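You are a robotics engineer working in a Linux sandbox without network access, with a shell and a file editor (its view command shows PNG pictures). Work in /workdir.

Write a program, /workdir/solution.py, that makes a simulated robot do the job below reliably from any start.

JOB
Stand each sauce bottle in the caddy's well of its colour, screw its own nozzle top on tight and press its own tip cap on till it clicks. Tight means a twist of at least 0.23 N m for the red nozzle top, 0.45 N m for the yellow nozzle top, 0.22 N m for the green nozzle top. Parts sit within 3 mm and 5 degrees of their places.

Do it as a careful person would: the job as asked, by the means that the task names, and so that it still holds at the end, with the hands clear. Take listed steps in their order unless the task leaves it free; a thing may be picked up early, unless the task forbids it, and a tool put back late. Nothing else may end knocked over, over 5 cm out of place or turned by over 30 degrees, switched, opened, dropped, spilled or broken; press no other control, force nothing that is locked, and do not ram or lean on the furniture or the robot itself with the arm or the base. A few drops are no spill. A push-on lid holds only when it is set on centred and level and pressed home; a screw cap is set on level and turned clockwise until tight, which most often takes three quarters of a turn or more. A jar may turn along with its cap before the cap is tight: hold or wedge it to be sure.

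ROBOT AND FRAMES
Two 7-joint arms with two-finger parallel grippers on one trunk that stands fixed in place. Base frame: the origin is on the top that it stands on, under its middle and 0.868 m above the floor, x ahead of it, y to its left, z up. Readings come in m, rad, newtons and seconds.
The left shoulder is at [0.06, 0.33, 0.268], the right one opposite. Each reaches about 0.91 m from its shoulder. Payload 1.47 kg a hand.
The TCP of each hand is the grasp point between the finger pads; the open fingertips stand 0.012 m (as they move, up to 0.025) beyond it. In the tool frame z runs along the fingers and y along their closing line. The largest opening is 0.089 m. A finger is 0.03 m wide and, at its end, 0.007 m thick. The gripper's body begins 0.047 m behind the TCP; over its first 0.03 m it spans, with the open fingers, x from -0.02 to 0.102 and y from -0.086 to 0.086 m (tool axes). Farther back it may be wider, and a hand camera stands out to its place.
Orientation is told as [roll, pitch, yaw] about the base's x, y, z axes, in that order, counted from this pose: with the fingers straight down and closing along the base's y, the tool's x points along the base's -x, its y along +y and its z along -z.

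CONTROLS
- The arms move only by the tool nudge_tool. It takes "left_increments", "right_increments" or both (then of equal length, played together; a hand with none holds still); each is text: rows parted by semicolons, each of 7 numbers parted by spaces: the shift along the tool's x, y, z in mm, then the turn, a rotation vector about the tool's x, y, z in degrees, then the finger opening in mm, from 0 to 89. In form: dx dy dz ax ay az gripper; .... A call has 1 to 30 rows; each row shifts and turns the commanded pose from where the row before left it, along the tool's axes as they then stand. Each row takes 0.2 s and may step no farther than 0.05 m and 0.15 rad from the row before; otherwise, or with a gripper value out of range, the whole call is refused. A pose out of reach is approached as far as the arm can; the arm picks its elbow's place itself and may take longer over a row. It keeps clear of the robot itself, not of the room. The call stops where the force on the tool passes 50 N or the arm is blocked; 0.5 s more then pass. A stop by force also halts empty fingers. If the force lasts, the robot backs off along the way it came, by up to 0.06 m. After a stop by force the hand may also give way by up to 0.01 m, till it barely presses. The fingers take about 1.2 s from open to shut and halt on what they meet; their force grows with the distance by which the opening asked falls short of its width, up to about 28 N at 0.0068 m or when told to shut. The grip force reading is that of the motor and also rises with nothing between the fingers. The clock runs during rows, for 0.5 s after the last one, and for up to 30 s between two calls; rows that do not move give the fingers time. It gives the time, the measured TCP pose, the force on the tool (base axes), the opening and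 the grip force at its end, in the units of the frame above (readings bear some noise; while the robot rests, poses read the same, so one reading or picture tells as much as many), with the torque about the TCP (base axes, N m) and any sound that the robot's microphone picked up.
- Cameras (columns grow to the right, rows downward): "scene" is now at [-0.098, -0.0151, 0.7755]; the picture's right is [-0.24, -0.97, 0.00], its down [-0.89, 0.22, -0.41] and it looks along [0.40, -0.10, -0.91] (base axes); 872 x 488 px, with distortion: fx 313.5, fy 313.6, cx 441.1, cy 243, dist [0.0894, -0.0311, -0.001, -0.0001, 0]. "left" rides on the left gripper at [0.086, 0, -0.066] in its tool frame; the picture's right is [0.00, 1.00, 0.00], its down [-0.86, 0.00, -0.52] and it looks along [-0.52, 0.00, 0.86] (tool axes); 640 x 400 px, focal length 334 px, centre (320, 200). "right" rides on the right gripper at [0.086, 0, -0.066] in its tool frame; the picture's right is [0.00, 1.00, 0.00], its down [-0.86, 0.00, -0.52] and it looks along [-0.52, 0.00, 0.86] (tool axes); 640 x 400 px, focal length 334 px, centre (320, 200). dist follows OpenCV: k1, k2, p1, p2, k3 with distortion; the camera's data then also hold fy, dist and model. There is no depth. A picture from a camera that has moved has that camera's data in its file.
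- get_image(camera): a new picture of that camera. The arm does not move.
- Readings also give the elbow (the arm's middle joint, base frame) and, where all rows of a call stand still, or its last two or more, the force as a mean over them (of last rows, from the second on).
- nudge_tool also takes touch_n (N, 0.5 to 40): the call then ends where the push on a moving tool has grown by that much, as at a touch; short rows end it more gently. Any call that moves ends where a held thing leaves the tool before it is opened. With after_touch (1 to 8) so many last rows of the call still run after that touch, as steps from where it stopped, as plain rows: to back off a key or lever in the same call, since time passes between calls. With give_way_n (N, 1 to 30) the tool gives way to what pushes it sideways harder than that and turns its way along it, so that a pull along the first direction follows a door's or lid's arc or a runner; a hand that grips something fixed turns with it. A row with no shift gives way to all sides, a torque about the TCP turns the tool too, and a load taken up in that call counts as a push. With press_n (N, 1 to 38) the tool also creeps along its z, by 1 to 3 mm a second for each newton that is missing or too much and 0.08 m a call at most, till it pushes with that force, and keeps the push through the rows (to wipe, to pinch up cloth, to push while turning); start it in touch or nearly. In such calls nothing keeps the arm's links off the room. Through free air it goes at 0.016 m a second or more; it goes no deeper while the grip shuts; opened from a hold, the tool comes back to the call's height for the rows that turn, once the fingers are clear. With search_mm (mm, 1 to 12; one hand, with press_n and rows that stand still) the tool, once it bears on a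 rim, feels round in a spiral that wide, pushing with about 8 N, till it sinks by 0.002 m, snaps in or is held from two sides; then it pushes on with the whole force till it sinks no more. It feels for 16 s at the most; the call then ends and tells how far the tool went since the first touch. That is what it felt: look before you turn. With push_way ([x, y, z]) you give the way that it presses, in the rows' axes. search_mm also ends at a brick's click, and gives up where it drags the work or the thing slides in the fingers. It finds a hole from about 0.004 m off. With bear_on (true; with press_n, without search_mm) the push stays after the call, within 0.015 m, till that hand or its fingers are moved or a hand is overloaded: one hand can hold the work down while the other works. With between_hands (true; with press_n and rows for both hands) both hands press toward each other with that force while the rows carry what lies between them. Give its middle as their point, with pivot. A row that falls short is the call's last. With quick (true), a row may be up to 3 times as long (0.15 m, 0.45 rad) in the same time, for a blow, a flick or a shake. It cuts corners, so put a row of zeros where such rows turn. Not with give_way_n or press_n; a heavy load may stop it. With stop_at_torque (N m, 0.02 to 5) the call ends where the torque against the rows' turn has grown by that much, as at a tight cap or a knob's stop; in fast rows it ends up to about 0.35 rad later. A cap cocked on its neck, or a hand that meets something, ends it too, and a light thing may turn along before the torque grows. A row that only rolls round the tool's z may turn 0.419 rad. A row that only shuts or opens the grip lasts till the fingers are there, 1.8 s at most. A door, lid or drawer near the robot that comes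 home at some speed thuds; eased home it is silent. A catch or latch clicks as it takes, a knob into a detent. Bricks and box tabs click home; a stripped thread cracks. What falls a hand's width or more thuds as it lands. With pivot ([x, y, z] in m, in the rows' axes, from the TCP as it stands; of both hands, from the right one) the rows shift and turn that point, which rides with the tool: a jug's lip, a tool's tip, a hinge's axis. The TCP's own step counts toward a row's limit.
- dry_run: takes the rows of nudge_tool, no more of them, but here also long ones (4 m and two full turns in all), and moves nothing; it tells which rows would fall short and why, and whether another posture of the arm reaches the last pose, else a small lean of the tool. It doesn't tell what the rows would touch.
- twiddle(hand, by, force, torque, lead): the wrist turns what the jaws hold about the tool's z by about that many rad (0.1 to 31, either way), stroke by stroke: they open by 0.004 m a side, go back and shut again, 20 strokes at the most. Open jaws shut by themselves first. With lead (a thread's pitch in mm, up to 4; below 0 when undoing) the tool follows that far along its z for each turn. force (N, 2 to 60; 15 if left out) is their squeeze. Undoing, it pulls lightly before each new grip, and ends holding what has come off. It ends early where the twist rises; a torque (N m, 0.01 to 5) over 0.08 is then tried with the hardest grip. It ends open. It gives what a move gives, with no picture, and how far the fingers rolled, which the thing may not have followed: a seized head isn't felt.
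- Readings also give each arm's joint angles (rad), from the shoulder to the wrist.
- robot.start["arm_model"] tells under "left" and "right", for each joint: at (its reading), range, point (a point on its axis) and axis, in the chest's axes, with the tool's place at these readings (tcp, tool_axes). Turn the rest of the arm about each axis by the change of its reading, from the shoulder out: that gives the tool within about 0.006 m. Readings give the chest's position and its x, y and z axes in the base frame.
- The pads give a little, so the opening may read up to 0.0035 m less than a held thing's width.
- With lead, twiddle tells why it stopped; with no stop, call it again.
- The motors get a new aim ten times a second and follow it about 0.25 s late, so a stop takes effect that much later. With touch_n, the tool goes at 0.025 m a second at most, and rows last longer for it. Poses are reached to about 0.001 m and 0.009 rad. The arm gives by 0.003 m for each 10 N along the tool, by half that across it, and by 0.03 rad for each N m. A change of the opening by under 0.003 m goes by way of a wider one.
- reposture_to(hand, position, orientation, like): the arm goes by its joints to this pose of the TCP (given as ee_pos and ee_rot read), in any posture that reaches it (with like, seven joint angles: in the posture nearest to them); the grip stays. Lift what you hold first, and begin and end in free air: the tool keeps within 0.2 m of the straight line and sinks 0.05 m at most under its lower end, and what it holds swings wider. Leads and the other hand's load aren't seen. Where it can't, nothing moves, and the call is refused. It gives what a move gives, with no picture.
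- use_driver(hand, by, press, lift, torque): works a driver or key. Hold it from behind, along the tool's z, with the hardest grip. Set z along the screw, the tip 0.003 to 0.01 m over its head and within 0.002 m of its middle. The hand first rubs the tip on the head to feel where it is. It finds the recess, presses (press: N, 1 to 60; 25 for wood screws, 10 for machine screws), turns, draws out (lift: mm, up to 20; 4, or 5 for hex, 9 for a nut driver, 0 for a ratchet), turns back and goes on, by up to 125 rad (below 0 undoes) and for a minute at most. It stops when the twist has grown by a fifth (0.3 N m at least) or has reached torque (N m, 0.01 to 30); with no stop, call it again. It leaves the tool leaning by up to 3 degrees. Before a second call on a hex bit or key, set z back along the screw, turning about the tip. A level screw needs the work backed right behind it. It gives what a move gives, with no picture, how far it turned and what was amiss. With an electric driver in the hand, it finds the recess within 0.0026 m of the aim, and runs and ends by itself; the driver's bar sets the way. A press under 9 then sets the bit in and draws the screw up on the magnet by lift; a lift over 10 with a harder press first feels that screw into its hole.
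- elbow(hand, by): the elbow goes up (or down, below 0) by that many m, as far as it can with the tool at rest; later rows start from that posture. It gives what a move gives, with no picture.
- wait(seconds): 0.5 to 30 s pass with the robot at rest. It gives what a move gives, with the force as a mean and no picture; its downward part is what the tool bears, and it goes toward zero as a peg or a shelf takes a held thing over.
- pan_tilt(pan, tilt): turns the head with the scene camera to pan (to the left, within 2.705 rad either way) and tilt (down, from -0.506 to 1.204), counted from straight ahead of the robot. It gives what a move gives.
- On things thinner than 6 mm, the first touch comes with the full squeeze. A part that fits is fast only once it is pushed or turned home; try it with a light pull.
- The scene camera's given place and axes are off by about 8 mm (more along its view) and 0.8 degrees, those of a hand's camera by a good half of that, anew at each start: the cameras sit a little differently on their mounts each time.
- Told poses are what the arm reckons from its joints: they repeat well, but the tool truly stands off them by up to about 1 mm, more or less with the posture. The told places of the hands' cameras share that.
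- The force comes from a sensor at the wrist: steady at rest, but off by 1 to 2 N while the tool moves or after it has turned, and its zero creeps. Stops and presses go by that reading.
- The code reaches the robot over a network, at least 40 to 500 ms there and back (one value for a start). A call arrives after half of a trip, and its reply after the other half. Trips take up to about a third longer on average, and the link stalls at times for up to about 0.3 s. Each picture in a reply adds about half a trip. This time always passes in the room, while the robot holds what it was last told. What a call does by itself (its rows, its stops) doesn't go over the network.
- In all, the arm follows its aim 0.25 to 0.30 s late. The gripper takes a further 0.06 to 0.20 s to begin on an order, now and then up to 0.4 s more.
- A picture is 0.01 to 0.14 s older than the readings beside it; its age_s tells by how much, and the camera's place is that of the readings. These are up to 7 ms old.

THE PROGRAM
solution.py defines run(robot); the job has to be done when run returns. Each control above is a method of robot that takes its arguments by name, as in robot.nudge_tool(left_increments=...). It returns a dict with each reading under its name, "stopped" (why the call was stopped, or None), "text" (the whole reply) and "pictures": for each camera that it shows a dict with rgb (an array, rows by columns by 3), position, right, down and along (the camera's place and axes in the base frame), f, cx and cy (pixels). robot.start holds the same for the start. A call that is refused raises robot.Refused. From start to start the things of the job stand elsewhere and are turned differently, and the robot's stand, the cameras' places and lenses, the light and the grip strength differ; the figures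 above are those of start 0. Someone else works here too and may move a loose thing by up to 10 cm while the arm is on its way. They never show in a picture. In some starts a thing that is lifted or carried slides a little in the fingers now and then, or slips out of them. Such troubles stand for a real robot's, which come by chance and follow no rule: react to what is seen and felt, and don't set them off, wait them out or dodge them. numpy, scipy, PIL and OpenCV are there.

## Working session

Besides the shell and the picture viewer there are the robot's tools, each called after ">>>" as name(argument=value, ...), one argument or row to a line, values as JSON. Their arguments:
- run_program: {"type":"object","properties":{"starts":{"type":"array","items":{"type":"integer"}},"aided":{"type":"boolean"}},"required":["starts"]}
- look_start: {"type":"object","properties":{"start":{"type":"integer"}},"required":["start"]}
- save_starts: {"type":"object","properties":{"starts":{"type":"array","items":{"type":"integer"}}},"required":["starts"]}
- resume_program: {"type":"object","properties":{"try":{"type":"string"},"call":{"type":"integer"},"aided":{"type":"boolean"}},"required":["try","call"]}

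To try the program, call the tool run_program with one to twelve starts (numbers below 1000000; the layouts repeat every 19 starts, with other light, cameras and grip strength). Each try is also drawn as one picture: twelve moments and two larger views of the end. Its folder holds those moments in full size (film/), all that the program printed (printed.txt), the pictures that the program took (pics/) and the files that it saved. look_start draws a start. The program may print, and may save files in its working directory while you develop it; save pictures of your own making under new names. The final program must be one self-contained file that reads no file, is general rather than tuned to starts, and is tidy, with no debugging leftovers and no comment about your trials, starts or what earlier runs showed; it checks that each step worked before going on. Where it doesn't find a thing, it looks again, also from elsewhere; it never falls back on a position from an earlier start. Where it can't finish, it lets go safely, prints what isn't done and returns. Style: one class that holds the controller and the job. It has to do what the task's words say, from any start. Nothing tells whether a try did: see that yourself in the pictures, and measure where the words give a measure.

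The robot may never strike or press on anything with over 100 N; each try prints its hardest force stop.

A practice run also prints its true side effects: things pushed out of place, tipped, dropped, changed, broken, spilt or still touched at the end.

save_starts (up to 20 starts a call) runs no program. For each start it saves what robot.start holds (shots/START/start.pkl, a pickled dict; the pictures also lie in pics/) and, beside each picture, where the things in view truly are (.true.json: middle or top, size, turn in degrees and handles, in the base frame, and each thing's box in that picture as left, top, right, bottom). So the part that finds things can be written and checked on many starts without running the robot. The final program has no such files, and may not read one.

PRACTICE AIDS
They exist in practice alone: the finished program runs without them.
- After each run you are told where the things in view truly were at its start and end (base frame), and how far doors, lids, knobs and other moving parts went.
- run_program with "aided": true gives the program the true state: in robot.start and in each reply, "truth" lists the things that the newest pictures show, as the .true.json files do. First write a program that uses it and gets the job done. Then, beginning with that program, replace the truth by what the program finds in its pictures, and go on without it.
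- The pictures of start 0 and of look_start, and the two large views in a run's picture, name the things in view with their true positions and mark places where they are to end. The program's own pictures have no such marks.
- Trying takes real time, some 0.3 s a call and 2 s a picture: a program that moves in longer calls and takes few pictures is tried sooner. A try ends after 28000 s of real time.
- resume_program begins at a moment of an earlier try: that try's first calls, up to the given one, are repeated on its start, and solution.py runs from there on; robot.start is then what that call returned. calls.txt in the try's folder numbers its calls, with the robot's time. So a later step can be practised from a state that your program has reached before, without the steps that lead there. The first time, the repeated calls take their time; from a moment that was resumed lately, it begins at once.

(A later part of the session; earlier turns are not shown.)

>>> run_program(
  starts=[38,42,48,56,41,57,58,59,60,61,62,63],
  aided=true,
)

```text
start 38: the program ran to its end; ended at 1269 s after 613 calls; force stops 0; side effects: none; picture: runs/028_start38/film.png
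truly, at the start (base frame, m): red sauce bottle middle [0.213, -0.375, 0.073], turned -3.0 degrees; yellow sauce bottle middle [0.273, 0.143, 0.073], turned -67.0 degrees; green sauce bottle middle [0.169, 0.016, 0.073], turned 105.0 degrees; red nozzle top middle [0.144, 0.151, 0.025], turned 10.0 degrees; red tip cap middle [0.245, -0.539, 0.011], turned -161.0 degrees; yellow nozzle top middle [0.107, -0.455, 0.025], turned 124.0 degrees; yellow tip cap middle [0.209, 0.278, 0.011], turned 6.0 degrees; green nozzle top middle [0.3, -0.592, 0.025], turned 170.0 degrees; green tip cap middle [0.291, -0.485, 0.011], turned -85.0 degrees; fork middle [0.448, -0.084, 0.022], turned 20.0 degrees; slotted spoon middle [0.48, -0.197, 0.022], turned -105.0 degrees; fork middle [0.54, 0.029, 0.025], turned 68.0 degrees; bottle caddy middle [0.235, -0.18, 0.026], turned -90.0 degrees; large wooden board middle [0.554, -0.113, 0.006], turned -90.0 degrees; fork middle [0.591, 0.048, 0.022], turned 144.0 degrees; fork middle [0.608, -0.075, 0.022], turned -34.0 degrees
truly, at the end (base frame, m): red sauce bottle middle [0.235, -0.091, 0.08], turned 103.0 degrees; yellow sauce bottle middle [0.235, -0.18, 0.08], turned -94.0 degrees; green sauce bottle middle [0.236, -0.267, 0.08], turned -144.0 degrees; red nozzle top middle [0.235, -0.091, 0.162], turned 169.0 degrees; red tip cap middle [0.235, -0.091, 0.182], turned -128.0 degrees; yellow nozzle top middle [0.235, -0.18, 0.162], turned 1.0 degrees; yellow tip cap middle [0.235, -0.18, 0.182], turned -128.0 degrees; green nozzle top middle [0.236, -0.267, 0.162], turned -116.0 degrees; green tip cap middle [0.236, -0.267, 0.182], turned -52.0 degrees
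DROP yellow tip cap
Trouble: the yellow tip cap slipped out.
The green nozzle top took a twist of 0.36 N m.
The yellow nozzle top took a twist of 0.68 N m.
The red nozzle top took a twist of 0.38 N m.
DROP red tip cap
Trouble: the red tip cap slipped out.
All done.

start 42: the program ran to its end; ended at 873 s after 487 calls; force stops 0; side effects: none; picture: runs/028_start42/film.png
truly, at the start (base frame, m): red sauce bottle middle [0.327, -0.394, 0.073], turned 161.0 degrees; yellow sauce bottle middle [0.139, -0.103, 0.073], turned -176.0 degrees; green sauce bottle middle [0.386, 0.227, 0.073], turned -118.0 degrees; red nozzle top middle [0.255, 0.077, 0.025], turned 37.0 degrees; red tip cap middle [0.307, -0.526, 0.011], turned -158.0 degrees; yellow nozzle top middle [0.192, -0.458, 0.025], turned -67.0 degrees; yellow tip cap middle [0.171, -0.04, 0.011], turned 0.0 degrees; green nozzle top middle [0.185, -0.336, 0.025], turned 40.0 degrees; green tip cap middle [0.218, -0.567, 0.011], turned -111.0 degrees; fork middle [0.498, -0.084, 0.022], turned 20.0 degrees; fork middle [0.59, 0.029, 0.025], turned 68.0 degrees; fork middle [0.641, 0.048, 0.022], turned 144.0 degrees; large wooden board middle [0.605, -0.113, 0.006], turned -90.0 degrees; slotted spoon middle [0.53, -0.197, 0.022], turned -105.0 degrees; fork middle [0.658, -0.075, 0.022], turned -34.0 degrees; bottle caddy middle [0.285, -0.18, 0.026], turned -90.0 degrees
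truly, at the end (base frame, m): red sauce bottle middle [0.285, -0.093, 0.08], turned -142.0 degrees; yellow sauce bottle middle [0.286, -0.18, 0.08], turned 174.0 degrees; green sauce bottle middle [0.286, -0.268, 0.08], turned -171.0 degrees; red nozzle top middle [0.285, -0.093, 0.162], turned 102.0 degrees; red tip cap middle [0.285, -0.093, 0.182], turned -83.0 degrees; yellow nozzle top middle [0.286, -0.18, 0.162], turned -97.0 degrees; yellow tip cap middle [0.286, -0.18, 0.182], turned -29.0 degrees; green nozzle top middle [0.286, -0.268, 0.162], turned 98.0 degrees; green tip cap middle [0.286, -0.268, 0.182], turned -36.0 degrees
The green nozzle top took a twist of 0.38 N m.
The yellow nozzle top took a twist of 0.70 N m.
The red nozzle top took a twist of 0.38 N m.
All done.

start 48: the program ran to its end; ended at 1410 s after 826 calls; force stops 0; side effects: none; picture: runs/028_start48/film.png
truly, at the start (base frame, m): red sauce bottle middle [0.178, -0.214, 0.073], turned -51.0 degrees; yellow sauce bottle middle [0.134, -0.032, 0.073], turned -131.0 degrees; green sauce bottle middle [0.232, -0.025, 0.073], turned 20.0 degrees; red nozzle top middle [0.316, -0.03, 0.025], turned 36.0 degrees; red tip cap middle [0.295, -0.541, 0.011], turned -97.0 degrees; yellow nozzle top middle [0.147, -0.623, 0.025], turned 160.0 degrees; yellow tip cap middle [0.163, 0.065, 0.011], turned -145.0 degrees; green nozzle top middle [0.391, -0.527, 0.025], turned -61.0 degrees; green tip cap middle [0.211, -0.336, 0.011], turned -75.0 degrees; fork middle [0.498, -0.134, 0.022], turned 20.0 degrees; fork middle [0.59, -0.021, 0.025], turned 68.0 degrees; fork middle [0.641, -0.002, 0.022], turned 144.0 degrees; large wooden board middle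 [0.604, -0.163, 0.006], turned -90.0 degrees; slotted spoon middle [0.53, -0.247, 0.022], turned -105.0 degrees; fork middle [0.658, -0.125, 0.022], turned -34.0 degrees; bottle caddy middle [0.285, -0.23, 0.026], turned -90.0 degrees
truly, at the end (base frame, m): red sauce bottle middle [0.285, -0.142, 0.08], turned -46.0 degrees; yellow sauce bottle middle [0.284, -0.23, 0.08], turned -76.0 degrees; green sauce bottle middle [0.285, -0.319, 0.08], turned -23.0 degrees; red nozzle top middle [0.285, -0.142, 0.162], turned -57.0 degrees; red tip cap middle [0.285, -0.142, 0.182], turned -37.0 degrees; yellow nozzle top middle [0.284, -0.23, 0.162], turned -61.0 degrees; yellow tip cap middle [0.284, -0.23, 0.182], turned -160.0 degrees; green nozzle top middle [0.285, -0.319, 0.162], turned -80.0 degrees; green tip cap middle [0.285, -0.319, 0.182], turned -151.0 degrees
The green nozzle top took a twist of 0.38 N m.
Trouble: there is no room for the hand.
The yellow nozzle top took a twist of 0.71 N m.
DROP red nozzle top
Trouble: the red nozzle top slipped out.
Trouble: the red nozzle top is hard to get at.
Trouble: the red nozzle top is hard to get at.
The red nozzle top took a twist of 0.42 N m.
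All done.

start 56: the program ran to its end; ended at 2601 s after 1530 calls; force stops 0; side effects: none; picture: runs/028_start56/film.png
truly, at the start (base frame, m): red sauce bottle middle [0.261, -0.545, 0.073], turned -25.0 degrees; yellow sauce bottle middle [0.321, -0.088, 0.073], turned -80.0 degrees; green sauce bottle middle [0.233, -0.116, 0.073], turned -116.0 degrees; red nozzle top middle [0.261, 0.086, 0.025], turned 9.0 degrees; red tip cap middle [0.323, -0.654, 0.011], turned -157.0 degrees; yellow nozzle top middle [0.171, -0.406, 0.025], turned 143.0 degrees; yellow tip cap middle [0.336, 0.021, 0.011], turned 62.0 degrees; green nozzle top middle [0.258, -0.668, 0.025], turned -97.0 degrees; green tip cap middle [0.358, -0.703, 0.011], turned 14.0 degrees; fork middle [0.59, -0.121, 0.025], turned 68.0 degrees; fork middle [0.498, -0.234, 0.022], turned 20.0 degrees; fork middle [0.641, -0.102, 0.022], turned 144.0 degrees; large wooden board middle [0.604, -0.263, 0.006], turned -90.0 degrees; fork middle [0.658, -0.225, 0.022], turned -34.0 degrees; slotted spoon middle [0.53, -0.347, 0.022], turned -105.0 degrees; bottle caddy middle [0.285, -0.33, 0.026], turned -90.0 degrees
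truly, at the end (base frame, m): red sauce bottle middle [0.285, -0.24, 0.08], turned 54.0 degrees; yellow sauce bottle middle [0.286, -0.331, 0.08], turned -124.0 degrees; green sauce bottle middle [0.284, -0.418, 0.08], turned -175.0 degrees; red nozzle top middle [0.285, -0.24, 0.162], turned 36.0 degrees; red tip cap middle [0.315, -0.685, 0.011], turned -167.0 degrees; yellow nozzle top middle [0.286, -0.331, 0.162], turned -177.0 degrees; yellow tip cap middle [0.302, 0.215, 0.011], turned -128.0 degrees; bottle caddy middle [0.285, -0.33, 0.026], turned -90.0 degrees; slotted spoon middle [0.53, -0.347, 0.022], turned -105.0 degrees
The green nozzle top took a twist of 0.36 N m.
The yellow nozzle top took a twist of 0.72 N m.
DROP yellow tip cap
Trouble: the yellow tip cap slipped out.
Trouble: the yellow tip cap is hard to get at.
Trouble: the yellow tip cap is hard to get at.
Trouble: the yellow tip cap is hard to get at.
Trouble: the yellow tip cap is hard to get at.
Trouble: the yellow tip cap is hard to get at.
The red nozzle top took a twist of 0.39 N m.
DROP red tip cap
Trouble: the red tip cap slipped out.
Trouble: the red tip cap is hard to get at.
Trouble: the red tip cap is hard to get at.
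Trouble: the red tip cap is hard to get at.
", line 1677, in w
    r=g(j,*a,**k)
  File "solution.py", line 1196, in pick
    view = self.snap(hand)
  File "solution.py", line 582, in snap
    self.command("wait", seconds=0.5)
    ~~~~~~~~~~~~^^^^^^^^^^^^^^^^^^^^^
  File "solution.py", line 425, in command
    self.now = getattr(self.robot, control)(**arguments)
               ~~~~~~~~~~~~~~~~~~~~~~~~~~~~^^^^^^^^^^^^^
  File "solution.py", line 1647, in f
    if s.job and s.job.now.get('t',0)>2600: raise _Limit('dev time limit')
                                            ^^^^^^^^^^^^^^^^^^^^^^^^^^^^^^
<run_path>._Limit: dev time limit

start 41: the program ran to its end; ended at 2601 s after 1666 calls; force stops 0; side effects: red sauce tip on the floor; picture: runs/028_start41/film.png
truly, at the start (base frame, m): red sauce bottle middle [0.171, -0.195, 0.073], turned -44.0 degrees; yellow sauce bottle middle [0.184, -0.095, 0.073], turned -169.0 degrees; green sauce bottle middle [0.179, 0.121, 0.073], turned 158.0 degrees; red nozzle top middle [0.226, 0.036, 0.025], turned -90.0 degrees; red tip cap middle [0.175, -0.444, 0.011], turned -179.0 degrees; yellow nozzle top middle [0.218, -0.384, 0.025], turned -8.0 degrees; yellow tip cap middle [0.099, -0.086, 0.011], turned 97.0 degrees; green nozzle top middle [0.258, -0.457, 0.025], turned 104.0 degrees; green tip cap middle [0.353, -0.349, 0.011], turned -90.0 degrees; fork middle [0.498, -0.084, 0.022], turned 20.0 degrees; bottle caddy middle [0.285, -0.18, 0.026], turned -90.0 degrees; slotted spoon middle [0.53, -0.197, 0.022], turned -105.0 degrees; fork middle [0.59, 0.029, 0.025], turned 68.0 degrees; large wooden board middle [0.604, -0.113, 0.006], turned -90.0 degrees; fork middle [0.641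, 0.048, 0.022], turned 144.0 degrees; fork middle [0.658, -0.075, 0.022], turned -34.0 degrees
truly, at the end (base frame, m): red sauce bottle middle [0.284, -0.091, 0.08], turned -74.0 degrees; yellow sauce bottle middle [0.286, -0.178, 0.08], turned -44.0 degrees; green sauce bottle middle [0.285, -0.268, 0.08], turned 153.0 degrees; red nozzle top middle [0.284, -0.091, 0.162], turned -68.0 degrees; yellow nozzle top middle [0.286, -0.178, 0.162], turned 122.0 degrees; yellow tip cap middle [0.286, -0.178, 0.182], turned -24.0 degrees; green nozzle top middle [0.285, -0.268, 0.162], turned 156.0 degrees; green tip cap middle [0.285, -0.268, 0.182], turned -171.0 degrees
DROP green tip cap
Trouble: the green tip cap slipped out.
Trouble: the red tip cap slipped out.
The green nozzle top took a twist of 0.40 N m.
Trouble: the yellow sauce bottle slipped out.
The yellow nozzle top took a twist of 0.71 N m.
DROP red sauce bottle
Trouble: the red sauce bottle slipped out.
DROP red nozzle top
Trouble: the red nozzle top slipped out.
The red nozzle top took a twist of 0.42 N m.
Trouble: the red tip cap slipped out.
Trouble: there is no room for the hand.
Trouble: there is no room for the hand.
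Trouble: there is no room for the hand.
Trouble: there is no room for the hand.
Trouble: there is no room for the hand.
~~~~~^^^^^^^^^
  File "solution.py", line 522, in reposture
    stopped = self.command("reposture_to", hand=hand, position=tool[:3, 3].tolist(),
                           orientation=angles.tolist(), like=goal.tolist())
  File "solution.py", line 425, in command
    self.now = getattr(self.robot, control)(**arguments)
               ~~~~~~~~~~~~~~~~~~~~~~~~~~~~^^^^^^^^^^^^^
  File "solution.py", line 1647, in f
    if s.job and s.job.now.get('t',0)>2600: raise _Limit('dev time limit')
                                            ^^^^^^^^^^^^^^^^^^^^^^^^^^^^^^
<run_path>._Limit: dev time limit

start 57: the program ran to its end; ended at 1028 s after 608 calls; force stops 0; side effects: none; picture: runs/028_start57/film.png
truly, at the start (base frame, m): red sauce bottle middle [0.213, -0.375, 0.073], turned -3.0 degrees; yellow sauce bottle middle [0.273, 0.143, 0.073], turned -67.0 degrees; green sauce bottle middle [0.169, 0.017, 0.073], turned 105.0 degrees; red nozzle top middle [0.144, 0.151, 0.025], turned 10.0 degrees; red tip cap middle [0.245, -0.539, 0.011], turned -161.0 degrees; yellow nozzle top middle [0.107, -0.455, 0.025], turned 124.0 degrees; yellow tip cap middle [0.209, 0.278, 0.011], turned 6.0 degrees; green nozzle top middle [0.3, -0.592, 0.025], turned 170.0 degrees; green tip cap middle [0.291, -0.485, 0.011], turned -85.0 degrees; fork middle [0.448, -0.084, 0.022], turned 20.0 degrees; fork middle [0.54, 0.029, 0.025], turned 68.0 degrees; large wooden board middle [0.555, -0.113, 0.006], turned -90.0 degrees; slotted spoon middle [0.48, -0.197, 0.022], turned -105.0 degrees; fork middle [0.608, -0.075, 0.022],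 turned -34.0 degrees; fork middle [0.591, 0.048, 0.022], turned 144.0 degrees; spoon middle [0.628, -0.122, 0.018], turned -15.0 degrees
truly, at the end (base frame, m): red sauce bottle middle [0.235, -0.092, 0.08], turned 9.0 degrees; yellow sauce bottle middle [0.235, -0.179, 0.08], turned -94.0 degrees; green sauce bottle middle [0.237, -0.266, 0.08], turned 75.0 degrees; red nozzle top middle [0.235, -0.092, 0.162], turned 170.0 degrees; red tip cap middle [0.235, -0.092, 0.182], turned -116.0 degrees; yellow nozzle top middle [0.235, -0.179, 0.162], turned -5.0 degrees; yellow tip cap middle [0.235, -0.179, 0.182], turned 82.0 degrees; green nozzle top middle [0.237, -0.266, 0.162], turned -109.0 degrees; green tip cap middle [0.237, -0.266, 0.182], turned -46.0 degrees
The green nozzle top took a twist of 0.38 N m.
DROP green tip cap
Trouble: the green tip cap slipped out.
The yellow nozzle top took a twist of 0.71 N m.
DROP red sauce bottle
Trouble: the red sauce bottle slipped out.
The red nozzle top took a twist of 0.39 N m.
All done.

start 58: the program ran to its end; ended at 865 s after 517 calls; force stops 0; side effects: none; picture: runs/028_start58/film.png
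truly, at the start (base frame, m): red sauce bottle middle [0.288, -0.526, 0.073], turned -177.0 degrees; yellow sauce bottle middle [0.149, -0.213, 0.073], turned -26.0 degrees; green sauce bottle middle [0.132, -0.1, 0.073], turned -77.0 degrees; red nozzle top middle [0.343, 0.09, 0.025], turned -171.0 degrees; red tip cap middle [0.222, -0.603, 0.011], turned -177.0 degrees; yellow nozzle top middle [0.076, -0.495, 0.025], turned -19.0 degrees; yellow tip cap middle [0.34, -0.135, 0.011], turned 16.0 degrees; green nozzle top middle [0.166, -0.39, 0.025], turned -112.0 degrees; green tip cap middle [0.282, -0.635, 0.011], turned -56.0 degrees; fork middle [0.59, -0.121, 0.025], turned 68.0 degrees; fork middle [0.498, -0.234, 0.022], turned 20.0 degrees; fork middle [0.641, -0.102, 0.022], turned 144.0 degrees; bottle caddy middle [0.285, -0.33, 0.026], turned -90.0 degrees; large wooden board middle [0.605, -0.263, 0.006], turned -90.0 degrees; fork middle [0.658, -0.225, 0.022], turned -34.0 degrees
truly, at the end (base frame, m): red sauce bottle middle [0.283, -0.243, 0.08], turned -77.0 degrees; yellow sauce bottle middle [0.285, -0.329, 0.08], turned -27.0 degrees; green sauce bottle middle [0.283, -0.417, 0.08], turned -130.0 degrees; red nozzle top middle [0.283, -0.243, 0.162], turned -77.0 degrees; red tip cap middle [0.283, -0.243, 0.182], turned -151.0 degrees; yellow nozzle top middle [0.285, -0.329, 0.162], turned 16.0 degrees; yellow tip cap middle [0.285, -0.329, 0.182], turned 77.0 degrees; green nozzle top middle [0.283, -0.417, 0.162], turned -17.0 degrees; green tip cap middle [0.283, -0.417, 0.182], turned -86.0 degrees
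The green nozzle top took a twist of 0.38 N m.
The yellow nozzle top took a twist of 0.71 N m.
DROP red sauce bottle
Trouble: the red sauce bottle slipped out.
DROP red nozzle top
Trouble: the red nozzle top slipped out.
The red nozzle top took a twist of 0.38 N m.
All done.

start 59: the program ran to its end; ended at 943 s after 514 calls; force stops 0; side effects: none; picture: runs/028_start59/film.png
truly, at the start (base frame, m): red sauce bottle middle [0.229, -0.536, 0.073], turned 1.0 degrees; yellow sauce bottle middle [0.304, -0.12, 0.073], turned 103.0 degrees; green sauce bottle middle [0.224, 0.094, 0.073], turned -13.0 degrees; red nozzle top middle [0.226, -0.084, 0.025], turned -29.0 degrees; red tip cap middle [0.274, -0.627, 0.011], turned 2.0 degrees; yellow nozzle top middle [0.178, -0.405, 0.025], turned 32.0 degrees; yellow tip cap middle [0.18, -0.267, 0.011], turned 34.0 degrees; green nozzle top middle [0.232, -0.736, 0.025], turned -9.0 degrees; green tip cap middle [0.049, -0.573, 0.011], turned 171.0 degrees; fork middle [0.59, -0.121, 0.025], turned 68.0 degrees; fork middle [0.641, -0.102, 0.022], turned 144.0 degrees; fork middle [0.498, -0.234, 0.022], turned 20.0 degrees; large wooden board middle [0.605, -0.263, 0.006], turned -90.0 degrees; fork middle [0.658, -0.225, 0.022], turned -34.0 degrees; slotted spoon middle [0.53, -0.347, 0.022], turned -105.0 degrees; bottle caddy middle [0.285, -0.33, 0.026], turned -90.0 degrees
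truly, at the end (base frame, m): red sauce bottle middle [0.286, -0.24, 0.08], turned 80.0 degrees; yellow sauce bottle middle [0.285, -0.328, 0.08], turned -25.0 degrees; green sauce bottle middle [0.285, -0.418, 0.08], turned -115.0 degrees; red nozzle top middle [0.286, -0.24, 0.162], turned -76.0 degrees; red tip cap middle [0.286, -0.24, 0.182], turned 47.0 degrees; yellow nozzle top middle [0.285, -0.328, 0.162], turned 33.0 degrees; yellow tip cap middle [0.285, -0.328, 0.182], turned -41.0 degrees; green nozzle top middle [0.285, -0.418, 0.162], turned -44.0 degrees; green tip cap middle [0.285, -0.418, 0.182], turned -115.0 degrees
Trouble: there is no room for the hand.
The green nozzle top took a twist of 0.37 N m.
Trouble: there is no room for the hand.
The yellow nozzle top took a twist of 0.70 N m.
The red nozzle top took a twist of 0.38 N m.
All done.

start 60: the program ran to its end; ended at 1017 s after 596 calls; force stops 0; side effects: none; picture: runs/028_start60/film.png
truly, at the start (base frame, m): red sauce bottle middle [0.171, -0.195, 0.073], turned -44.0 degrees; yellow sauce bottle middle [0.184, -0.095, 0.073], turned -169.0 degrees; green sauce bottle middle [0.179, 0.121, 0.073], turned 158.0 degrees; red nozzle top middle [0.226, 0.036, 0.025], turned -90.0 degrees; yellow tip cap middle [0.099, -0.086, 0.011], turned 97.0 degrees; green nozzle top middle [0.258, -0.457, 0.025], turned 104.0 degrees; green tip cap middle [0.353, -0.349, 0.011], turned -90.0 degrees; fork middle [0.498, -0.084, 0.022], turned 20.0 degrees; bottle caddy middle [0.285, -0.18, 0.026], turned -90.0 degrees; slotted spoon middle [0.53, -0.197, 0.022], turned -105.0 degrees; fork middle [0.59, 0.029, 0.025], turned 68.0 degrees; large wooden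 board middle [0.605, -0.113, 0.006], turned -90.0 degrees; fork middle [0.641, 0.048, 0.022], turned 144.0 degrees; fork middle [0.658, -0.075, 0.022], turned -34.0 degrees; spoon middle [0.678, -0.122, 0.018], turned -15.0 degrees
truly, at the end (base frame, m): red sauce bottle middle [0.286, -0.09, 0.08], turned -45.0 degrees; yellow sauce bottle middle [0.284, -0.181, 0.08], turned -168.0 degrees; green sauce bottle middle [0.287, -0.267, 0.08], turned 98.0 degrees; red nozzle top middle [0.286, -0.09, 0.162], turned -43.0 degrees; red tip cap middle [0.286, -0.09, 0.182], turned -137.0 degrees; yellow nozzle top middle [0.284, -0.181, 0.162], turned 69.0 degrees; yellow tip cap middle [0.284, -0.181, 0.182], turned -1.0 degrees; green nozzle top middle [0.287, -0.267, 0.162], turned -169.0 degrees; green tip cap middle [0.287, -0.267, 0.182], turned -106.0 degrees
DROP yellow nozzle top
Trouble: the yellow nozzle top slipped out.
DROP yellow tip cap
Trouble: the yellow tip cap slipped out.
The green nozzle top took a twist of 0.36 N m.
The yellow nozzle top took a twist of 0.73 N m.
The red nozzle top took a twist of 0.40 N m.
All done.

start 61: the program ran to its end; ended at 1010 s after 572 calls; force stops 0; side effects: none; picture: runs/028_start61/film.png
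truly, at the start (base frame, m): red sauce bottle middle [0.327, -0.394, 0.073], turned 161.0 degrees; yellow sauce bottle middle [0.139, -0.103, 0.073], turned -176.0 degrees; green sauce bottle middle [0.386, 0.227, 0.073], turned -118.0 degrees; red nozzle top middle [0.255, 0.077, 0.025], turned 37.0 degrees; red tip cap middle [0.307, -0.526, 0.011], turned -158.0 degrees; yellow nozzle top middle [0.192, -0.458, 0.025], turned -67.0 degrees; yellow tip cap middle [0.171, -0.04, 0.011], turned 0.0 degrees; green nozzle top middle [0.185, -0.336, 0.025], turned 40.0 degrees; green tip cap middle [0.218, -0.567, 0.011], turned -111.0 degrees; fork middle [0.498, -0.084, 0.022], turned 20.0 degrees; fork middle [0.59, 0.029, 0.025], turned 68.0 degrees; large wooden board middle [0.604, -0.113, 0.006], turned -90.0 degrees; fork middle [0.641, 0.048, 0.022], turned 144.0 degrees; slotted spoon middle [0.53, -0.197, 0.022], turned -105.0 degrees; fork middle [0.658, -0.075, 0.022], turned -34.0 degrees; bottle caddy middle [0.285, -0.18, 0.026], turned -90.0 degrees
truly, at the end (base frame, m): red sauce bottle middle [0.287, -0.091, 0.08], turned -138.0 degrees; yellow sauce bottle middle [0.285, -0.179, 0.08], turned 175.0 degrees; green sauce bottle middle [0.284, -0.268, 0.08], turned 0.0 degrees; red nozzle top middle [0.287, -0.091, 0.162], turned 100.0 degrees; red tip cap middle [0.287, -0.091, 0.182], turned -72.0 degrees; yellow nozzle top middle [0.285, -0.179, 0.162], turned -62.0 degrees; yellow tip cap middle [0.285, -0.179, 0.182], turned -30.0 degrees; green nozzle top middle [0.284, -0.268, 0.162], turned 2.0 degrees; green tip cap middle [0.284, -0.268, 0.182], turned -21.0 degrees
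DROP yellow nozzle top
Trouble: the yellow nozzle top slipped out.
The green nozzle top took a twist of 0.36 N m.
The yellow nozzle top took a twist of 0.70 N m.
The red nozzle top took a twist of 0.39 N m.
DROP red tip cap
Trouble: the red tip cap slipped out.
All done.

start 62: the program ran to its end; ended at 2600 s after 1211 calls; force stops 0; side effects: none; picture: runs/028_start62/film.png
truly, at the start (base frame, m): red sauce bottle middle [0.136, -0.185, 0.073], turned 6.0 degrees; yellow sauce bottle middle [0.318, 0.096, 0.073], turned -12.0 degrees; green sauce bottle middle [0.161, 0.13, 0.073], turned 33.0 degrees; red nozzle top middle [0.188, -0.058, 0.025], turned 81.0 degrees; red tip cap middle [0.167, -0.314, 0.011], turned 45.0 degrees; yellow nozzle top middle [0.213, -0.569, 0.025], turned 37.0 degrees; yellow tip cap middle [0.201, -0.264, 0.011], turned 7.0 degrees; green nozzle top middle [0.273, -0.705, 0.025], turned 123.0 degrees; green tip cap middle [0.265, -0.448, 0.011], turned 140.0 degrees; fork middle [0.498, -0.134, 0.022], turned 20.0 degrees; bottle caddy middle [0.285, -0.23, 0.026], turned -90.0 degrees; fork middle [0.59, -0.021, 0.025], turned 68.0 degrees; fork middle [0.641, -0.002, 0.022], turned 144.0 degrees; slotted spoon middle [0.53, -0.247, 0.022], turned -105.0 degrees; large wooden board middle [0.605, -0.163, 0.006], turned -90.0 degrees; fork middle [0.658, -0.125, 0.022], turned -34.0 degrees
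truly, at the end (base frame, m): red sauce bottle middle [0.286, -0.14, 0.08], turned 25.0 degrees; yellow sauce bottle middle [0.286, -0.229, 0.08], turned 55.0 degrees; green sauce bottle middle [0.286, -0.317, 0.08], turned -33.0 degrees; red nozzle top middle [0.286, -0.14, 0.162], turned 85.0 degrees; red tip cap middle [0.286, -0.14, 0.182], turned -84.0 degrees; yellow nozzle top middle [0.286, -0.229, 0.162], turned -172.0 degrees; yellow tip cap middle [0.286, -0.229, 0.182], turned -38.0 degrees; green nozzle top middle [0.286, -0.317, 0.162], turned 137.0 degrees; green tip cap middle [0.286, -0.317, 0.182], turned 169.0 degrees; bottle caddy middle [0.285, -0.23, 0.026], turned -90.0 degrees; fork middle [0.498, -0.134, 0.022], turned 20.0 degrees; slotted spoon middle [0.53, -0.247, 0.022], turned -105.0 degrees; large wooden board middle [0.605, -0.163, 0.006], turned -90.0 degrees; fork middle [0.59, -0.021, 0.025], turned 68.0 degrees; fork middle [0.641, -0.002, 0.022], turned 144.0 degrees; fork middle [0.658, -0.125, 0.022], turned -34.0 degrees
DROP red tip cap
Trouble: the red tip cap slipped out.
The green nozzle top took a twist of 0.42 N m.
DROP yellow nozzle top
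Trouble: the yellow nozzle top slipped out.
The yellow nozzle top took a twist of 0.71 N m.
The red nozzle top took a twist of 0.40 N m.
Trouble: there is no place to set the red tip cap down.
Trouble: the red tip cap slipped out.
Trouble: the red tip cap slipped out.
Trouble: the red tip cap slipped out.
Trouble: there is no place to set the red tip cap down.
Trouble: the red tip cap slipped out.
Trouble: there is no place to set the red tip cap down.
Trouble: the red tip cap slipped out.
~~~~~^^^^^^^^^
  File "solution.py", line 522, in reposture
    stopped = self.command("reposture_to", hand=hand, position=tool[:3, 3].tolist(),
                           orientation=angles.tolist(), like=goal.tolist())
  File "solution.py", line 425, in command
    self.now = getattr(self.robot, control)(**arguments)
               ~~~~~~~~~~~~~~~~~~~~~~~~~~~~^^^^^^^^^^^^^
  File "solution.py", line 1647, in f
    if s.job and s.job.now.get('t',0)>2600: raise _Limit('dev time limit')
                                            ^^^^^^^^^^^^^^^^^^^^^^^^^^^^^^
<run_path>._Limit: dev time limit

start 63: the program ran to its end; ended at 1531 s after 821 calls; force stops 0; side effects: green sauce nozzle on the floor; picture: runs/028_start63/film.png
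truly, at the start (base frame, m): red sauce bottle middle [0.138, -0.244, 0.073], turned 5.0 degrees; yellow sauce bottle middle [0.208, 0.068, 0.073], turned -11.0 degrees; green sauce bottle middle [0.263, 0.151, 0.073], turned -50.0 degrees; red nozzle top middle [0.149, -0.087, 0.025], turned -161.0 degrees; red tip cap middle [0.168, -0.484, 0.011], turned -26.0 degrees; yellow nozzle top middle [0.253, -0.596, 0.025], turned 168.0 degrees; green nozzle top middle [0.356, -0.597, 0.025], turned 125.0 degrees; green tip cap middle [0.304, -0.505, 0.011], turned 32.0 degrees; fork middle [0.498, -0.134, 0.022], turned 20.0 degrees; fork middle [0.59, -0.021, 0.025], turned 68.0 degrees; large wooden board middle [0.605, -0.163, 0.006], turned -90.0 degrees; slotted spoon middle [0.53, -0.247, 0.022], turned -105.0 degrees; fork middle [0.641, -0.002, 0.022], turned 144.0 degrees; fork middle [0.658, -0.125, 0.022], turned -34.0 degrees; bottle caddy middle [0.285, -0.23, 0.026], turned -90.0 degrees; spoon middle [0.678, -0.172, 0.018], turned -15.0 degrees
truly, at the end (base frame, m): red sauce bottle middle [0.286, -0.141, 0.08], turned 33.0 degrees; yellow sauce bottle middle [0.287, -0.228, 0.08], turned -7.0 degrees; green sauce bottle middle [0.286, -0.318, 0.08], turned -65.0 degrees; red nozzle top middle [0.286, -0.141, 0.162], turned -142.0 degrees; red tip cap middle [0.286, -0.141, 0.182], turned 20.0 degrees; yellow nozzle top middle [0.287, -0.228, 0.162], turned -176.0 degrees; yellow tip cap middle [0.287, -0.228, 0.182], turned 108.0 degrees; green tip cap middle [0.304, -0.505, 0.011], turned 32.0 degrees
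DROP green nozzle top
Trouble: the green nozzle top slipped out.
Trouble: the green nozzle top was not found.
The yellow nozzle top took a twist of 0.70 N m.
DROP yellow tip cap
Trouble: the yellow tip cap slipped out.
The red nozzle top took a twist of 0.41 N m.
Trouble: the green nozzle top was not found.
Not done: green nozzle top, green tip cap.
```

```bash
cd /workdir; grep -n -v '^  [0-9]' runs/028_start56/out.txt | awk -F: 'f||/DROP/{f=1;print}' | cut -c1-230 | head -120
```

```text
332:!!!!! DROP yellow tip cap [0.3347 0.0206 0.2119] [-0.0017 -0.0119  0.    ]
334:##### Trouble: the yellow tip cap slipped out.
335:== press_cap yellow tip cap (call 314, cpu 54)
336:== look_at  (call 314, cpu 54)
339:     seen right rt 0.98 e2.4 [-1 -1  0]
340:== look_at  (call 318, cpu 54)
343:     seen right rt 0.98 e2.4 [-1 -1  0]; yc 0.92 e4.4 tilt90/88 az67 [-3  0  0]
344:== look_at  (call 322, cpu 55)
348:     seen right rt 0.98 e2.4 [-1 -1  0]; yc 0.94 e2.6 tilt90/88 az71 [-1 -1  0]
349:== take yellow tip cap mount (call 327, cpu 55)
350:== relay yellow tip cap (call 327, cpu 55)
351:== take yellow tip cap move (call 327, cpu 55)
353:== pick right yellow tip cap (call 329, cpu 55)
356:     seen right rt 0.98 e2.4 [-1 -1  0]; yc 0.94 e2.0 tilt90/88 az72 [-1 -1  0]
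359:     seen right rt 0.98 e2.4 [-1 -1  0]; yc 1.00 e1.4 tilt90/88 az73 [-1  0  0]
363:== set_down right (call 338, cpu 56)
366:     gauge [-10.57  -0.    25.03] pitch 78.5 agree 0.79 score 0.51 yellow tip cap: err [-0.  -0.2 -0.6] true [0.3, 0.215, 0.194] tilt 88
367:     seen right rt 0.99 e2.9 [ 0 -1  0]
372:== take yellow tip cap mount (call 346, cpu 57)
373:== look_at  (call 346, cpu 57)
376:     seen right rt 0.99 e2.8 [ 0 -1  0]; yc 0.94 e2.6 tilt90/88 az78 [-1  0  0]
377:== look_at  (call 350, cpu 58)
380:     seen right rt 0.99 e3.4 [ 1 -2  0]; yc 0.93 e2.6 tilt90/88 az77 [-1 -1  0]
381:== relay yellow tip cap (call 354, cpu 58)
382:== take yellow tip cap move (call 354, cpu 58)
384:== pick right yellow tip cap (call 356, cpu 58)
386:     seen right rt 1.00 e2.9 [ 0 -1  0]; yc 0.96 e2.0 tilt90/88 az76 [-1 -1  0]
389:     seen right rt 1.00 e2.9 [ 0 -1  0]; yc 1.00 e1.5 tilt90/88 az76 [-1  0  0]
393:== set_down right (call 364, cpu 59)
397:     gauge [-7.43 -0.   26.9 ] pitch 72.6 agree 0.97 score 0.55 yellow tip cap: err [-1.5 -0.2 -0.1] true [0.301, 0.215, 0.199] tilt 169
398:     seen right rt 1.00 e2.3 [0 1 0]
403:== take yellow tip cap mount (call 373, cpu 60)
404:== look_at  (call 373, cpu 60)
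407:     seen right rt 1.00 e2.3 [0 1 0]; yc 0.85 e3.2 tilt180/180 az-180 [ 0 -2 -1]
408:== look_at  (call 377, cpu 61)
411:     seen right rt 0.98 e2.7 [ 0 -1  0]; yc 1.00 e2.2 tilt180/180 az0 [-2  0 -1]
412:== relay yellow tip cap (call 381, cpu 61)
413:== take yellow tip cap move (call 381, cpu 61)
416:== pick right yellow tip cap (call 384, cpu 65)
418:     seen right rt 1.00 e2.3 [0 1 0]; yc 0.99 e1.8 tilt180/180 az0 [-1  1 -1]
421:     seen right rt 1.00 e2.3 [0 1 0]; yc 1.00 e0.9 tilt180/180 az0 [-1  0 -1]
425:== set_down right (call 392, cpu 66)
427:     gauge [-1.2  -0.   10.99] pitch -127.9 agree 0.88 score 0.31 yellow tip cap: err [-1.9  0.6  0.8] true [0.304, 0.214, 0.196] tilt 180
428:     seen right rt 1.00 e2.3 [0 1 0]
433:== take yellow tip cap mount (call 399, cpu 67)
434:== look_at  (call 399, cpu 67)
437:     seen right rt 1.00 e2.3 [0 1 0]; yc 0.83 e3.3 tilt180/180 az-180 [-1 -2 -1]
438:== look_at  (call 403, cpu 68)
441:     seen right rt 1.00 e2.3 [0 1 0]; yc 1.00 e2.2 tilt180/180 az0 [-2 -1 -1]
442:== relay yellow tip cap (call 407, cpu 68)
443:== take yellow tip cap move (call 407, cpu 68)
446:== pick right yellow tip cap (call 410, cpu 72)
448:     seen right rt 1.00 e2.2 [0 1 0]; yc 1.00 e1.8 tilt180/180 az0 [-2  1 -1]
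451:     seen right yc 0.99 e0.9 tilt180/180 az0 [-2  0 -1]
456:== set_down right (call 419, cpu 73)
458:     gauge [-2.64 -0.   12.37] pitch -127.6 agree 0.80 score 0.32 yellow tip cap: err [-2.1  0.3  0.4] true [0.301, 0.215, 0.195] tilt 180
459:     seen right rt 1.00 e2.3 [0 1 0]
464:== take yellow tip cap mount (call 426, cpu 74)
465:== look_at  (call 426, cpu 74)
468:     seen right rt 1.00 e2.3 [0 1 0]; yc 0.86 e3.2 tilt180/180 az-180 [-1 -1 -1]
469:== look_at  (call 430, cpu 74)
472:     seen right rt 0.99 e2.7 [ 0 -2  0]; yc 1.00 e2.2 tilt180/180 az0 [-2  0 -1]
473:== relay yellow tip cap (call 434, cpu 75)
474:== take yellow tip cap move (call 434, cpu 75)
478:== pick right yellow tip cap (call 438, cpu 78)
480:     seen right rt 1.00 e2.3 [0 1 0]; yc 1.00 e1.8 tilt180/180 az0 [-1  1 -1]
483:     seen right yc 1.00 e0.9 tilt180/180 az0 [-1  0 -1]
487:== set_down right (call 446, cpu 79)
489:     gauge [-2.02 -0.   11.75] pitch -127.7 agree 0.86 score 0.32 yellow tip cap: err [-2.4  0.3 -0.1] true [0.303, 0.216, 0.196] tilt 180
490:     seen right rt 1.00 e2.3 [0 1 0]
495:##### Trouble: the yellow tip cap is hard to get at.
496:== clear_hands  (call 453, cpu 80)
499:== press_cap yellow tip cap (call 455, cpu 80)
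500:== look_at  (call 455, cpu 80)
505:     seen right yc 0.83 e3.3 tilt180/180 az-180 [-2 -1 -1]
506:== look_at  (call 461, cpu 82)
509:     seen right rt 0.99 e2.4 [ 0 -1  0]; yc 1.00 e2.2 tilt180/180 az0 [-2  0 -1]
510:== take yellow tip cap mount (call 465, cpu 83)
511:== relay yellow tip cap (call 465, cpu 83)
512:== take yellow tip cap move (call 465, cpu 83)
515:== pick right yellow tip cap (call 468, cpu 87)
517:     seen right rt 1.00 e2.3 [0 1 0]; yc 1.00 e1.8 tilt180/180 az0 [-2  1 -1]
520:     seen right yc 1.00 e0.9 tilt180/180 az0 [-2  0 -1]
524:== set_down right (call 476, cpu 87)
526:     gauge [-1.69 -0.   11.14] pitch -127.4 agree 0.82 score 0.32 yellow tip cap: err [-2.1  0.3  0.3] true [0.302, 0.214, 0.196] tilt 180
527:     seen right rt 1.00 e2.3 [0 0 0]
532:== take yellow tip cap mount (call 483, cpu 88)
533:== look_at  (call 483, cpu 88)
537:     seen right rt 0.99 e2.8 [ 0 -1  0]; yc 0.89 e2.9 tilt180/180 az-180 [-2 -1 -1]
538:== look_at  (call 488, cpu 89)
541:     seen right rt 1.00 e3.1 [ 1 -1  0]; yc 0.99 e2.3 tilt180/180 az0 [ 0 -1 -1]
542:== relay yellow tip cap (call 492, cpu 89)
543:== take yellow tip cap move (call 492, cpu 89)
546:== pick right yellow tip cap (call 495, cpu 93)
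548:     seen right rt 1.00 e2.2 [0 1 0]; yc 1.00 e1.8 tilt180/180 az0 [-1  1 -1]
551:     seen right rt 1.00 e2.2 [0 1 0]; yc 1.00 e0.9 tilt180/180 az0 [-1  0 -1]
556:== set_down right (call 504, cpu 94)
558:     gauge [-2.19  0.   11.58] pitch -127.4 agree 0.84 score 0.33 yellow tip cap: err [-1.8  0.4  0.9] true [0.302, 0.215, 0.195] tilt 180
559:     seen right rt 1.00 e2.3 [0 1 0]
564:== take yellow tip cap mount (call 511, cpu 95)
565:== look_at  (call 511, cpu 95)
568:     seen right yc 0.82 e3.4 tilt180/180 az-180 [-2 -2 -1]
569:== look_at  (call 515, cpu 95)
572:     seen right rt 1.00 e2.3 [ 0 -1  0]; yc 1.00 e2.2 tilt180/180 az0 [-2  0 -1]
573:== relay yellow tip cap (call 519, cpu 96)
574:== take yellow tip cap move (call 519, cpu 96)
577:== pick right yellow tip cap (call 522, cpu 99)
579:     seen right rt 1.00 e2.2 [0 1 0]; yc 1.00 e1.8 tilt180/180 az0 [-2  1 -1]
582:     seen right rt 1.00 e2.2 [0 1 0]; yc 1.00 e0.9 tilt180/180 az0 [-2  0 -1]
586:== set_down right (call 530, cpu 100)
588:     gauge [-1.78 -0.   11.52] pitch -127.4 agree 0.85 score 0.32 yellow tip cap: err [-2.4 -0.   0.8] true [0.302, 0.214, 0.195] tilt 180
589:     seen right rt 1.00 e2.3 [0 1 0]
594:== take yellow tip cap mount (call 537, cpu 101)
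595:== look_at  (call 537, cpu 101)
598:     seen right yc 0.85 e3.2 tilt180/180 az-180 [-1 -2 -1]
599:== look_at  (call 541, cpu 102)
602:     seen right rt 1.00 e2.0 [0 0 0]; yc 1.00 e2.2 tilt180/180 az0 [-1  1 -1]
603:== relay yellow tip cap (call 545, cpu 102)
604:== take yellow tip cap move (call 545, cpu 102)
607:== pick right yellow tip cap (call 548, cpu 105)
```

```bash
cd /workdir && grep -n -v '^  [0-9]' runs/028_start62/out.txt | awk -F: 'f||/red nozzle top took/{f=1;print}' | cut -c1-200 | head -150
```

```text
590:##### The red nozzle top took a twist of 0.40 N m.
597:== press_cap red tip cap (call 553, cpu 100)
598:== take red tip cap mount (call 553, cpu 100)
599:== relay red tip cap (call 553, cpu 100)
600:== take red tip cap move (call 553, cpu 100)
603:== pick right red tip cap (call 556, cpu 103)
606:     seen right rc 1.00 e1.8 tilt180/180 az0 [ 0  1 -1]
609:     seen right rc 0.92 e1.0 tilt180/180 az0 [ 0  0 -1]
613:== set_down right (call 565, cpu 104)
616:     gauge [-11.71   0.    17.93] pitch -126.3 agree 0.19 score 0.43 red tip cap: err [  0.3   0.3 -11.9] true [0.12, -0.595, 0.196] tilt 180
617:     seen right 
623:     gauge [-11.42   0.    18.34] pitch -126.5 agree 0.20 score 0.51 red tip cap: err [ -0.1   0.1 -11.9] true [0.06, -0.61, 0.207] tilt 180
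624:     seen right 
630:     gauge [-11.58   0.    18.03] pitch -126.5 agree 0.21 score 0.48 red tip cap: err [ -0.6  -0.  -11.8] true [0.121, -0.655, 0.207] tilt 180
631:     seen right 
637:     gauge [-11.7    0.    17.76] pitch -126.5 agree 0.17 score 0.49 red tip cap: err [  0.4  -0.1 -11.8] true [0.18, -0.595, 0.207] tilt 180
638:     seen right 
644:     gauge [-11.88   0.    17.36] pitch -126.5 agree 0.19 score 0.52 red tip cap: err [ -0.1   0.7 -12.6] true [0.181, -0.655, 0.208] tilt 180
645:     seen right 
651:     gauge [-11.78   0.    17.56] pitch -126.5 agree 0.21 score 0.55 red tip cap: err [ -0.4   0.6 -12.5] true [0.06, -0.67, 0.208] tilt 180
652:     seen right 
658:     gauge [-11.6    0.    17.87] pitch -126.5 agree 0.19 score 0.57 red tip cap: err [ -0.4   0.5 -11.9] true [0.12, -0.715, 0.207] tilt 180
659:     seen right 
665:     gauge [-11.9    0.    17.38] pitch -126.5 agree 0.18 score 0.51 red tip cap: err [  0.4   0.5 -11.8] true [0.225, -0.55, 0.207] tilt 179
666:     seen right 
672:     gauge [-11.96   0.    17.28] pitch -126.5 agree 0.17 score 0.54 red tip cap: err [  0.2   0.6 -11.9] true [0.24, -0.611, 0.207] tilt 179
673:     seen right 
679:     gauge [-11.8    0.    17.58] pitch -126.5 agree 0.17 score 0.53 red tip cap: err [ -0.5   0.1 -12.1] true [0.18, -0.715, 0.207] tilt 180
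680:     seen right 
683:##### Trouble: there is no place to set the red tip cap down.
684:== press_cap red tip cap (call 634, cpu 112)
685:== set_down right (call 634, cpu 112)
689:     gauge [-11.67   0.    17.79] pitch -126.5 agree 0.15 score 0.53 red tip cap: err [ -0.3   0.2 -12.7] true [0.195, -0.715, 0.208] tilt 180
690:     seen right 
696:     gauge [-11.83   0.    17.34] pitch -126.5 agree 0.18 score 0.52 red tip cap: err [ -0.1   0.8 -11.7] true [0.136, -0.716, 0.207] tilt 179
697:     seen right 
699:##### Trouble: the red tip cap slipped out.
700:== clear_hands  (call 648, cpu 114)
704:== press_cap red tip cap (call 651, cpu 114)
705:== look_at  (call 651, cpu 114)
708:     seen right rc 0.90 e3.3 tilt90/88 az-96 [1 1 0]
709:== look_at  (call 655, cpu 115)
712:     seen right rc 1.00 e2.3 tilt90/88 az-99 [0 2 0]
713:== take red tip cap mount (call 659, cpu 115)
714:== relay red tip cap (call 659, cpu 115)
715:== take red tip cap move (call 659, cpu 115)
718:== pick right red tip cap (call 662, cpu 116)
721:     seen right rc 0.99 e1.9 tilt90/88 az-101 [0 1 0]
724:     seen right rc 0.99 e0.9 tilt90/88 az-102 [0 1 0]
728:== set_down right (call 671, cpu 116)
732:     gauge [-6.6  -0.   32.95] pitch -44.1 agree 0.20 score 0.45 red tip cap: err [-2.6  5.2 -0.3] true [0.195, -0.716, 0.198] tilt 168
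733:     seen right 
738:== take red tip cap mount (call 680, cpu 117)
739:== look_at  (call 680, cpu 117)
742:     seen right rc 0.95 e2.6 tilt180/180 az-180 [ 0  0 -1]
743:== look_at  (call 684, cpu 118)
746:     seen right rc 1.00 e2.2 tilt180/180 az0 [ 0  1 -1]
747:== relay red tip cap (call 688, cpu 118)
748:== take red tip cap move (call 688, cpu 118)
751:== pick right red tip cap (call 691, cpu 122)
753:     seen right rc 1.00 e1.8 tilt180/180 az0 [ 1  1 -1]
756:     seen right rc 0.99 e0.9 tilt180/180 az0 [ 1  1 -1]
760:== set_down right (call 699, cpu 122)
763:     gauge [-15.38  -0.    18.86] pitch -125.0 agree 0.22 score 0.40 red tip cap: err [  0.6   0.4 -14.2] true [0.194, -0.731, 0.195] tilt 180
764:     seen right 
770:     gauge [-18.37  -0.    19.94] pitch -125.0 agree 0.33 score 0.49 red tip cap: err [  1.5   1.2 -17.7] true [0.193, -0.672, 0.21] tilt 180
771:     seen right 
777:     gauge [-18.52  -0.    19.66] pitch -125.0 agree 0.35 score 0.52 red tip cap: err [  1.4   0.8 -17.8] true [0.133, -0.731, 0.213] tilt 180
778:     seen right 
784:     gauge [-19.06  -0.    18.05] pitch -124.8 agree 0.44 score 0.54 red tip cap: err [  0.6   0.9 -18.6] true [0.253, -0.717, 0.214] tilt 180
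785:     seen right 
789:##### Trouble: the red tip cap slipped out.
790:== press_cap red tip cap (call 728, cpu 126)
791:== look_at  (call 728, cpu 126)
796:     seen right rc 0.93 e3.5 tilt90/88 az33 [2 1 0]
797:== look_at  (call 734, cpu 127)
800:     seen right rc 1.00 e2.3 tilt90/88 az34 [0 1 0]
801:== take red tip cap mount (call 738, cpu 127)
802:== relay red tip cap (call 738, cpu 127)
803:== take red tip cap move (call 738, cpu 127)
806:== pick right red tip cap (call 741, cpu 128)
809:     seen right rc 1.00 e1.9 tilt90/88 az34 [1 0 0]
812:     seen right rc 1.00 e1.0 tilt90/88 az33 [0 0 0]
817:== set_down right (call 751, cpu 128)
820:     gauge [-9.35 -0.   34.36] pitch -36.9 agree 0.44 score 0.44 red tip cap: err [-4.6  5.2 -1.2] true [0.315, -0.625, 0.198] tilt 179
821:     seen right 
826:== take red tip cap mount (call 759, cpu 129)
827:== look_at  (call 759, cpu 129)
830:     seen right rc 0.94 e2.6 tilt180/180 az-180 [-1  1 -1]
831:== look_at  (call 763, cpu 130)
834:     seen right rc 1.00 e2.2 tilt180/180 az0 [-1  2 -1]
835:== relay red tip cap (call 767, cpu 130)
836:== take red tip cap move (call 767, cpu 130)
839:== pick right red tip cap (call 770, cpu 134)
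841:     seen right rc 1.00 e1.8 tilt180/180 az0 [ 0  2 -1]
844:     seen right rc 1.00 e0.9 tilt180/180 az0 [ 0  2 -1]
848:== set_down right (call 778, cpu 135)
851:     gauge [-2.03 -0.   12.44] pitch -120.6 agree 0.62 score 0.35 red tip cap: err [0.6 1.  0.1] true [0.314, -0.641, 0.195] tilt 180
852:     seen right 
857:== take red tip cap mount (call 786, cpu 136)
858:== look_at  (call 786, cpu 136)
861:     seen right rc 0.97 e2.4 tilt180/180 az-180 [ 0  2 -1]
862:== look_at  (call 790, cpu 136)
865:     seen right rc 1.00 e2.2 tilt180/180 az0 [ 1  2 -1]
866:== relay red tip cap (call 794, cpu 137)
867:== take red tip cap move (call 794, cpu 137)
870:== pick right red tip cap (call 797, cpu 141)
872:     seen right rc 1.00 e1.8 tilt180/180 az0 [ 0  0 -1]
875:     seen right rc 0.93 e1.0 tilt180/180 az0 [ 0  0 -1]
879:== set_down right (call 805, cpu 141)
882:     gauge [-2.21 -0.   12.15] pitch -120.4 agree 0.74 score 0.35 red tip cap: err [0.2 0.1 0.1] true [0.315, -0.64, 0.195] tilt 180
883:     seen right 
888:== take red tip cap mount (call 813, cpu 142)
889:== look_at  (call 813, cpu 142)
893:     seen right rc 0.93 e2.7 tilt180/180 az-180 [-1  1 -1]
894:== look_at  (call 818, cpu 142)
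897:     seen right rc 1.00 e2.2 tilt180/180 az0 [ 0  2 -1]
898:== relay red tip cap (call 822, cpu 143)
899:== take red tip cap move (call 822, cpu 143)
901:== pick right red tip cap (call 824, cpu 147)
903:     seen right rc 1.00 e1.8 tilt180/180 az0 [-1  1 -1]
906:     seen right rc 0.99 e0.9 tilt180/180 az0 [-1  0 -1]
910:== set_down right (call 832, cpu 148)
912:     gauge [-14.62  -0.    19.66] pitch -125.9 agree 0.22 score 0.42 red tip cap: err [ -0.7  -0.1 -14. ] true [0.315, -0.638, 0.196] tilt 180
913:     seen right 
919:     gauge [-18.91   0.    23.69] pitch -126.9 agree 0.35 score 0.39 red tip cap: err [ -2.1  -0.4 -19. ] true [0.316, -0.58, 0.209] tilt 180
920:     seen right 
926:     gauge [-19.2   -0.    23.24] pitch -126.7 agree 0.18 score 0.51 red tip cap: err [ -0.4  -0.2 -19.5] true [0.317, -0.699, 0.215] tilt 180
927:     seen right 
933:     gauge [-19.68   0.    22.65] pitch -126.5 agree 0.16 score 0.51 red tip cap: err [ -0.7   0.4 -20.1] true [0.256, -0.625, 0.215] tilt 180
934:     seen right 
940:     gauge [-19.61   0.    22.79] pitch -126.5 agree 0.15 score 0.53 red tip cap: err [ -0.3   0.1 -19.9] true [0.255, -0.685, 0.215] tilt 180
941:     seen right 
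943:##### Trouble: the red tip cap slipped out.
944:== clear_hands  (call 865, cpu 152)
948:== press_cap red tip cap (call 868, cpu 152)
949:== look_at  (call 868, cpu 152)
952:     seen right rc 0.95 e2.6 tilt180/180 az-180 [ 0  0 -1]
953:== look_at  (call 872, cpu 153)
956:     seen right rc 1.00 e2.2 tilt180/180 az0 [ 1  0 -1]
957:== take red tip cap mount (call 876, cpu 153)
958:== relay red tip cap (call 876, cpu 153)
959:== take red tip cap move (call 876, cpu 153)
962:== pick right red tip cap (call 879, cpu 158)
965:     seen right rc 1.00 e1.8 tilt180/180 az0 [ 1  1 -1]
968:     seen right rc 0.99 e0.9 tilt180/180 az0 [ 1  1 -1]
972:== set_down right (call 888, cpu 158)
974:     gauge [-13.82  -0.    18.77] pitch -125.4 agree 0.21 score 0.43 red tip cap: err [  0.1   1.  -13.1] true [0.256, -0.684, 0.195] tilt 180
975:     seen right 
981:     gauge [-13.76  -0.    18.86] pitch -125.8 agree 0.32 score 0.51 red tip cap: err [  1.    1.1 -13.2] true [0.209, -0.731, 0.208] tilt 180
```

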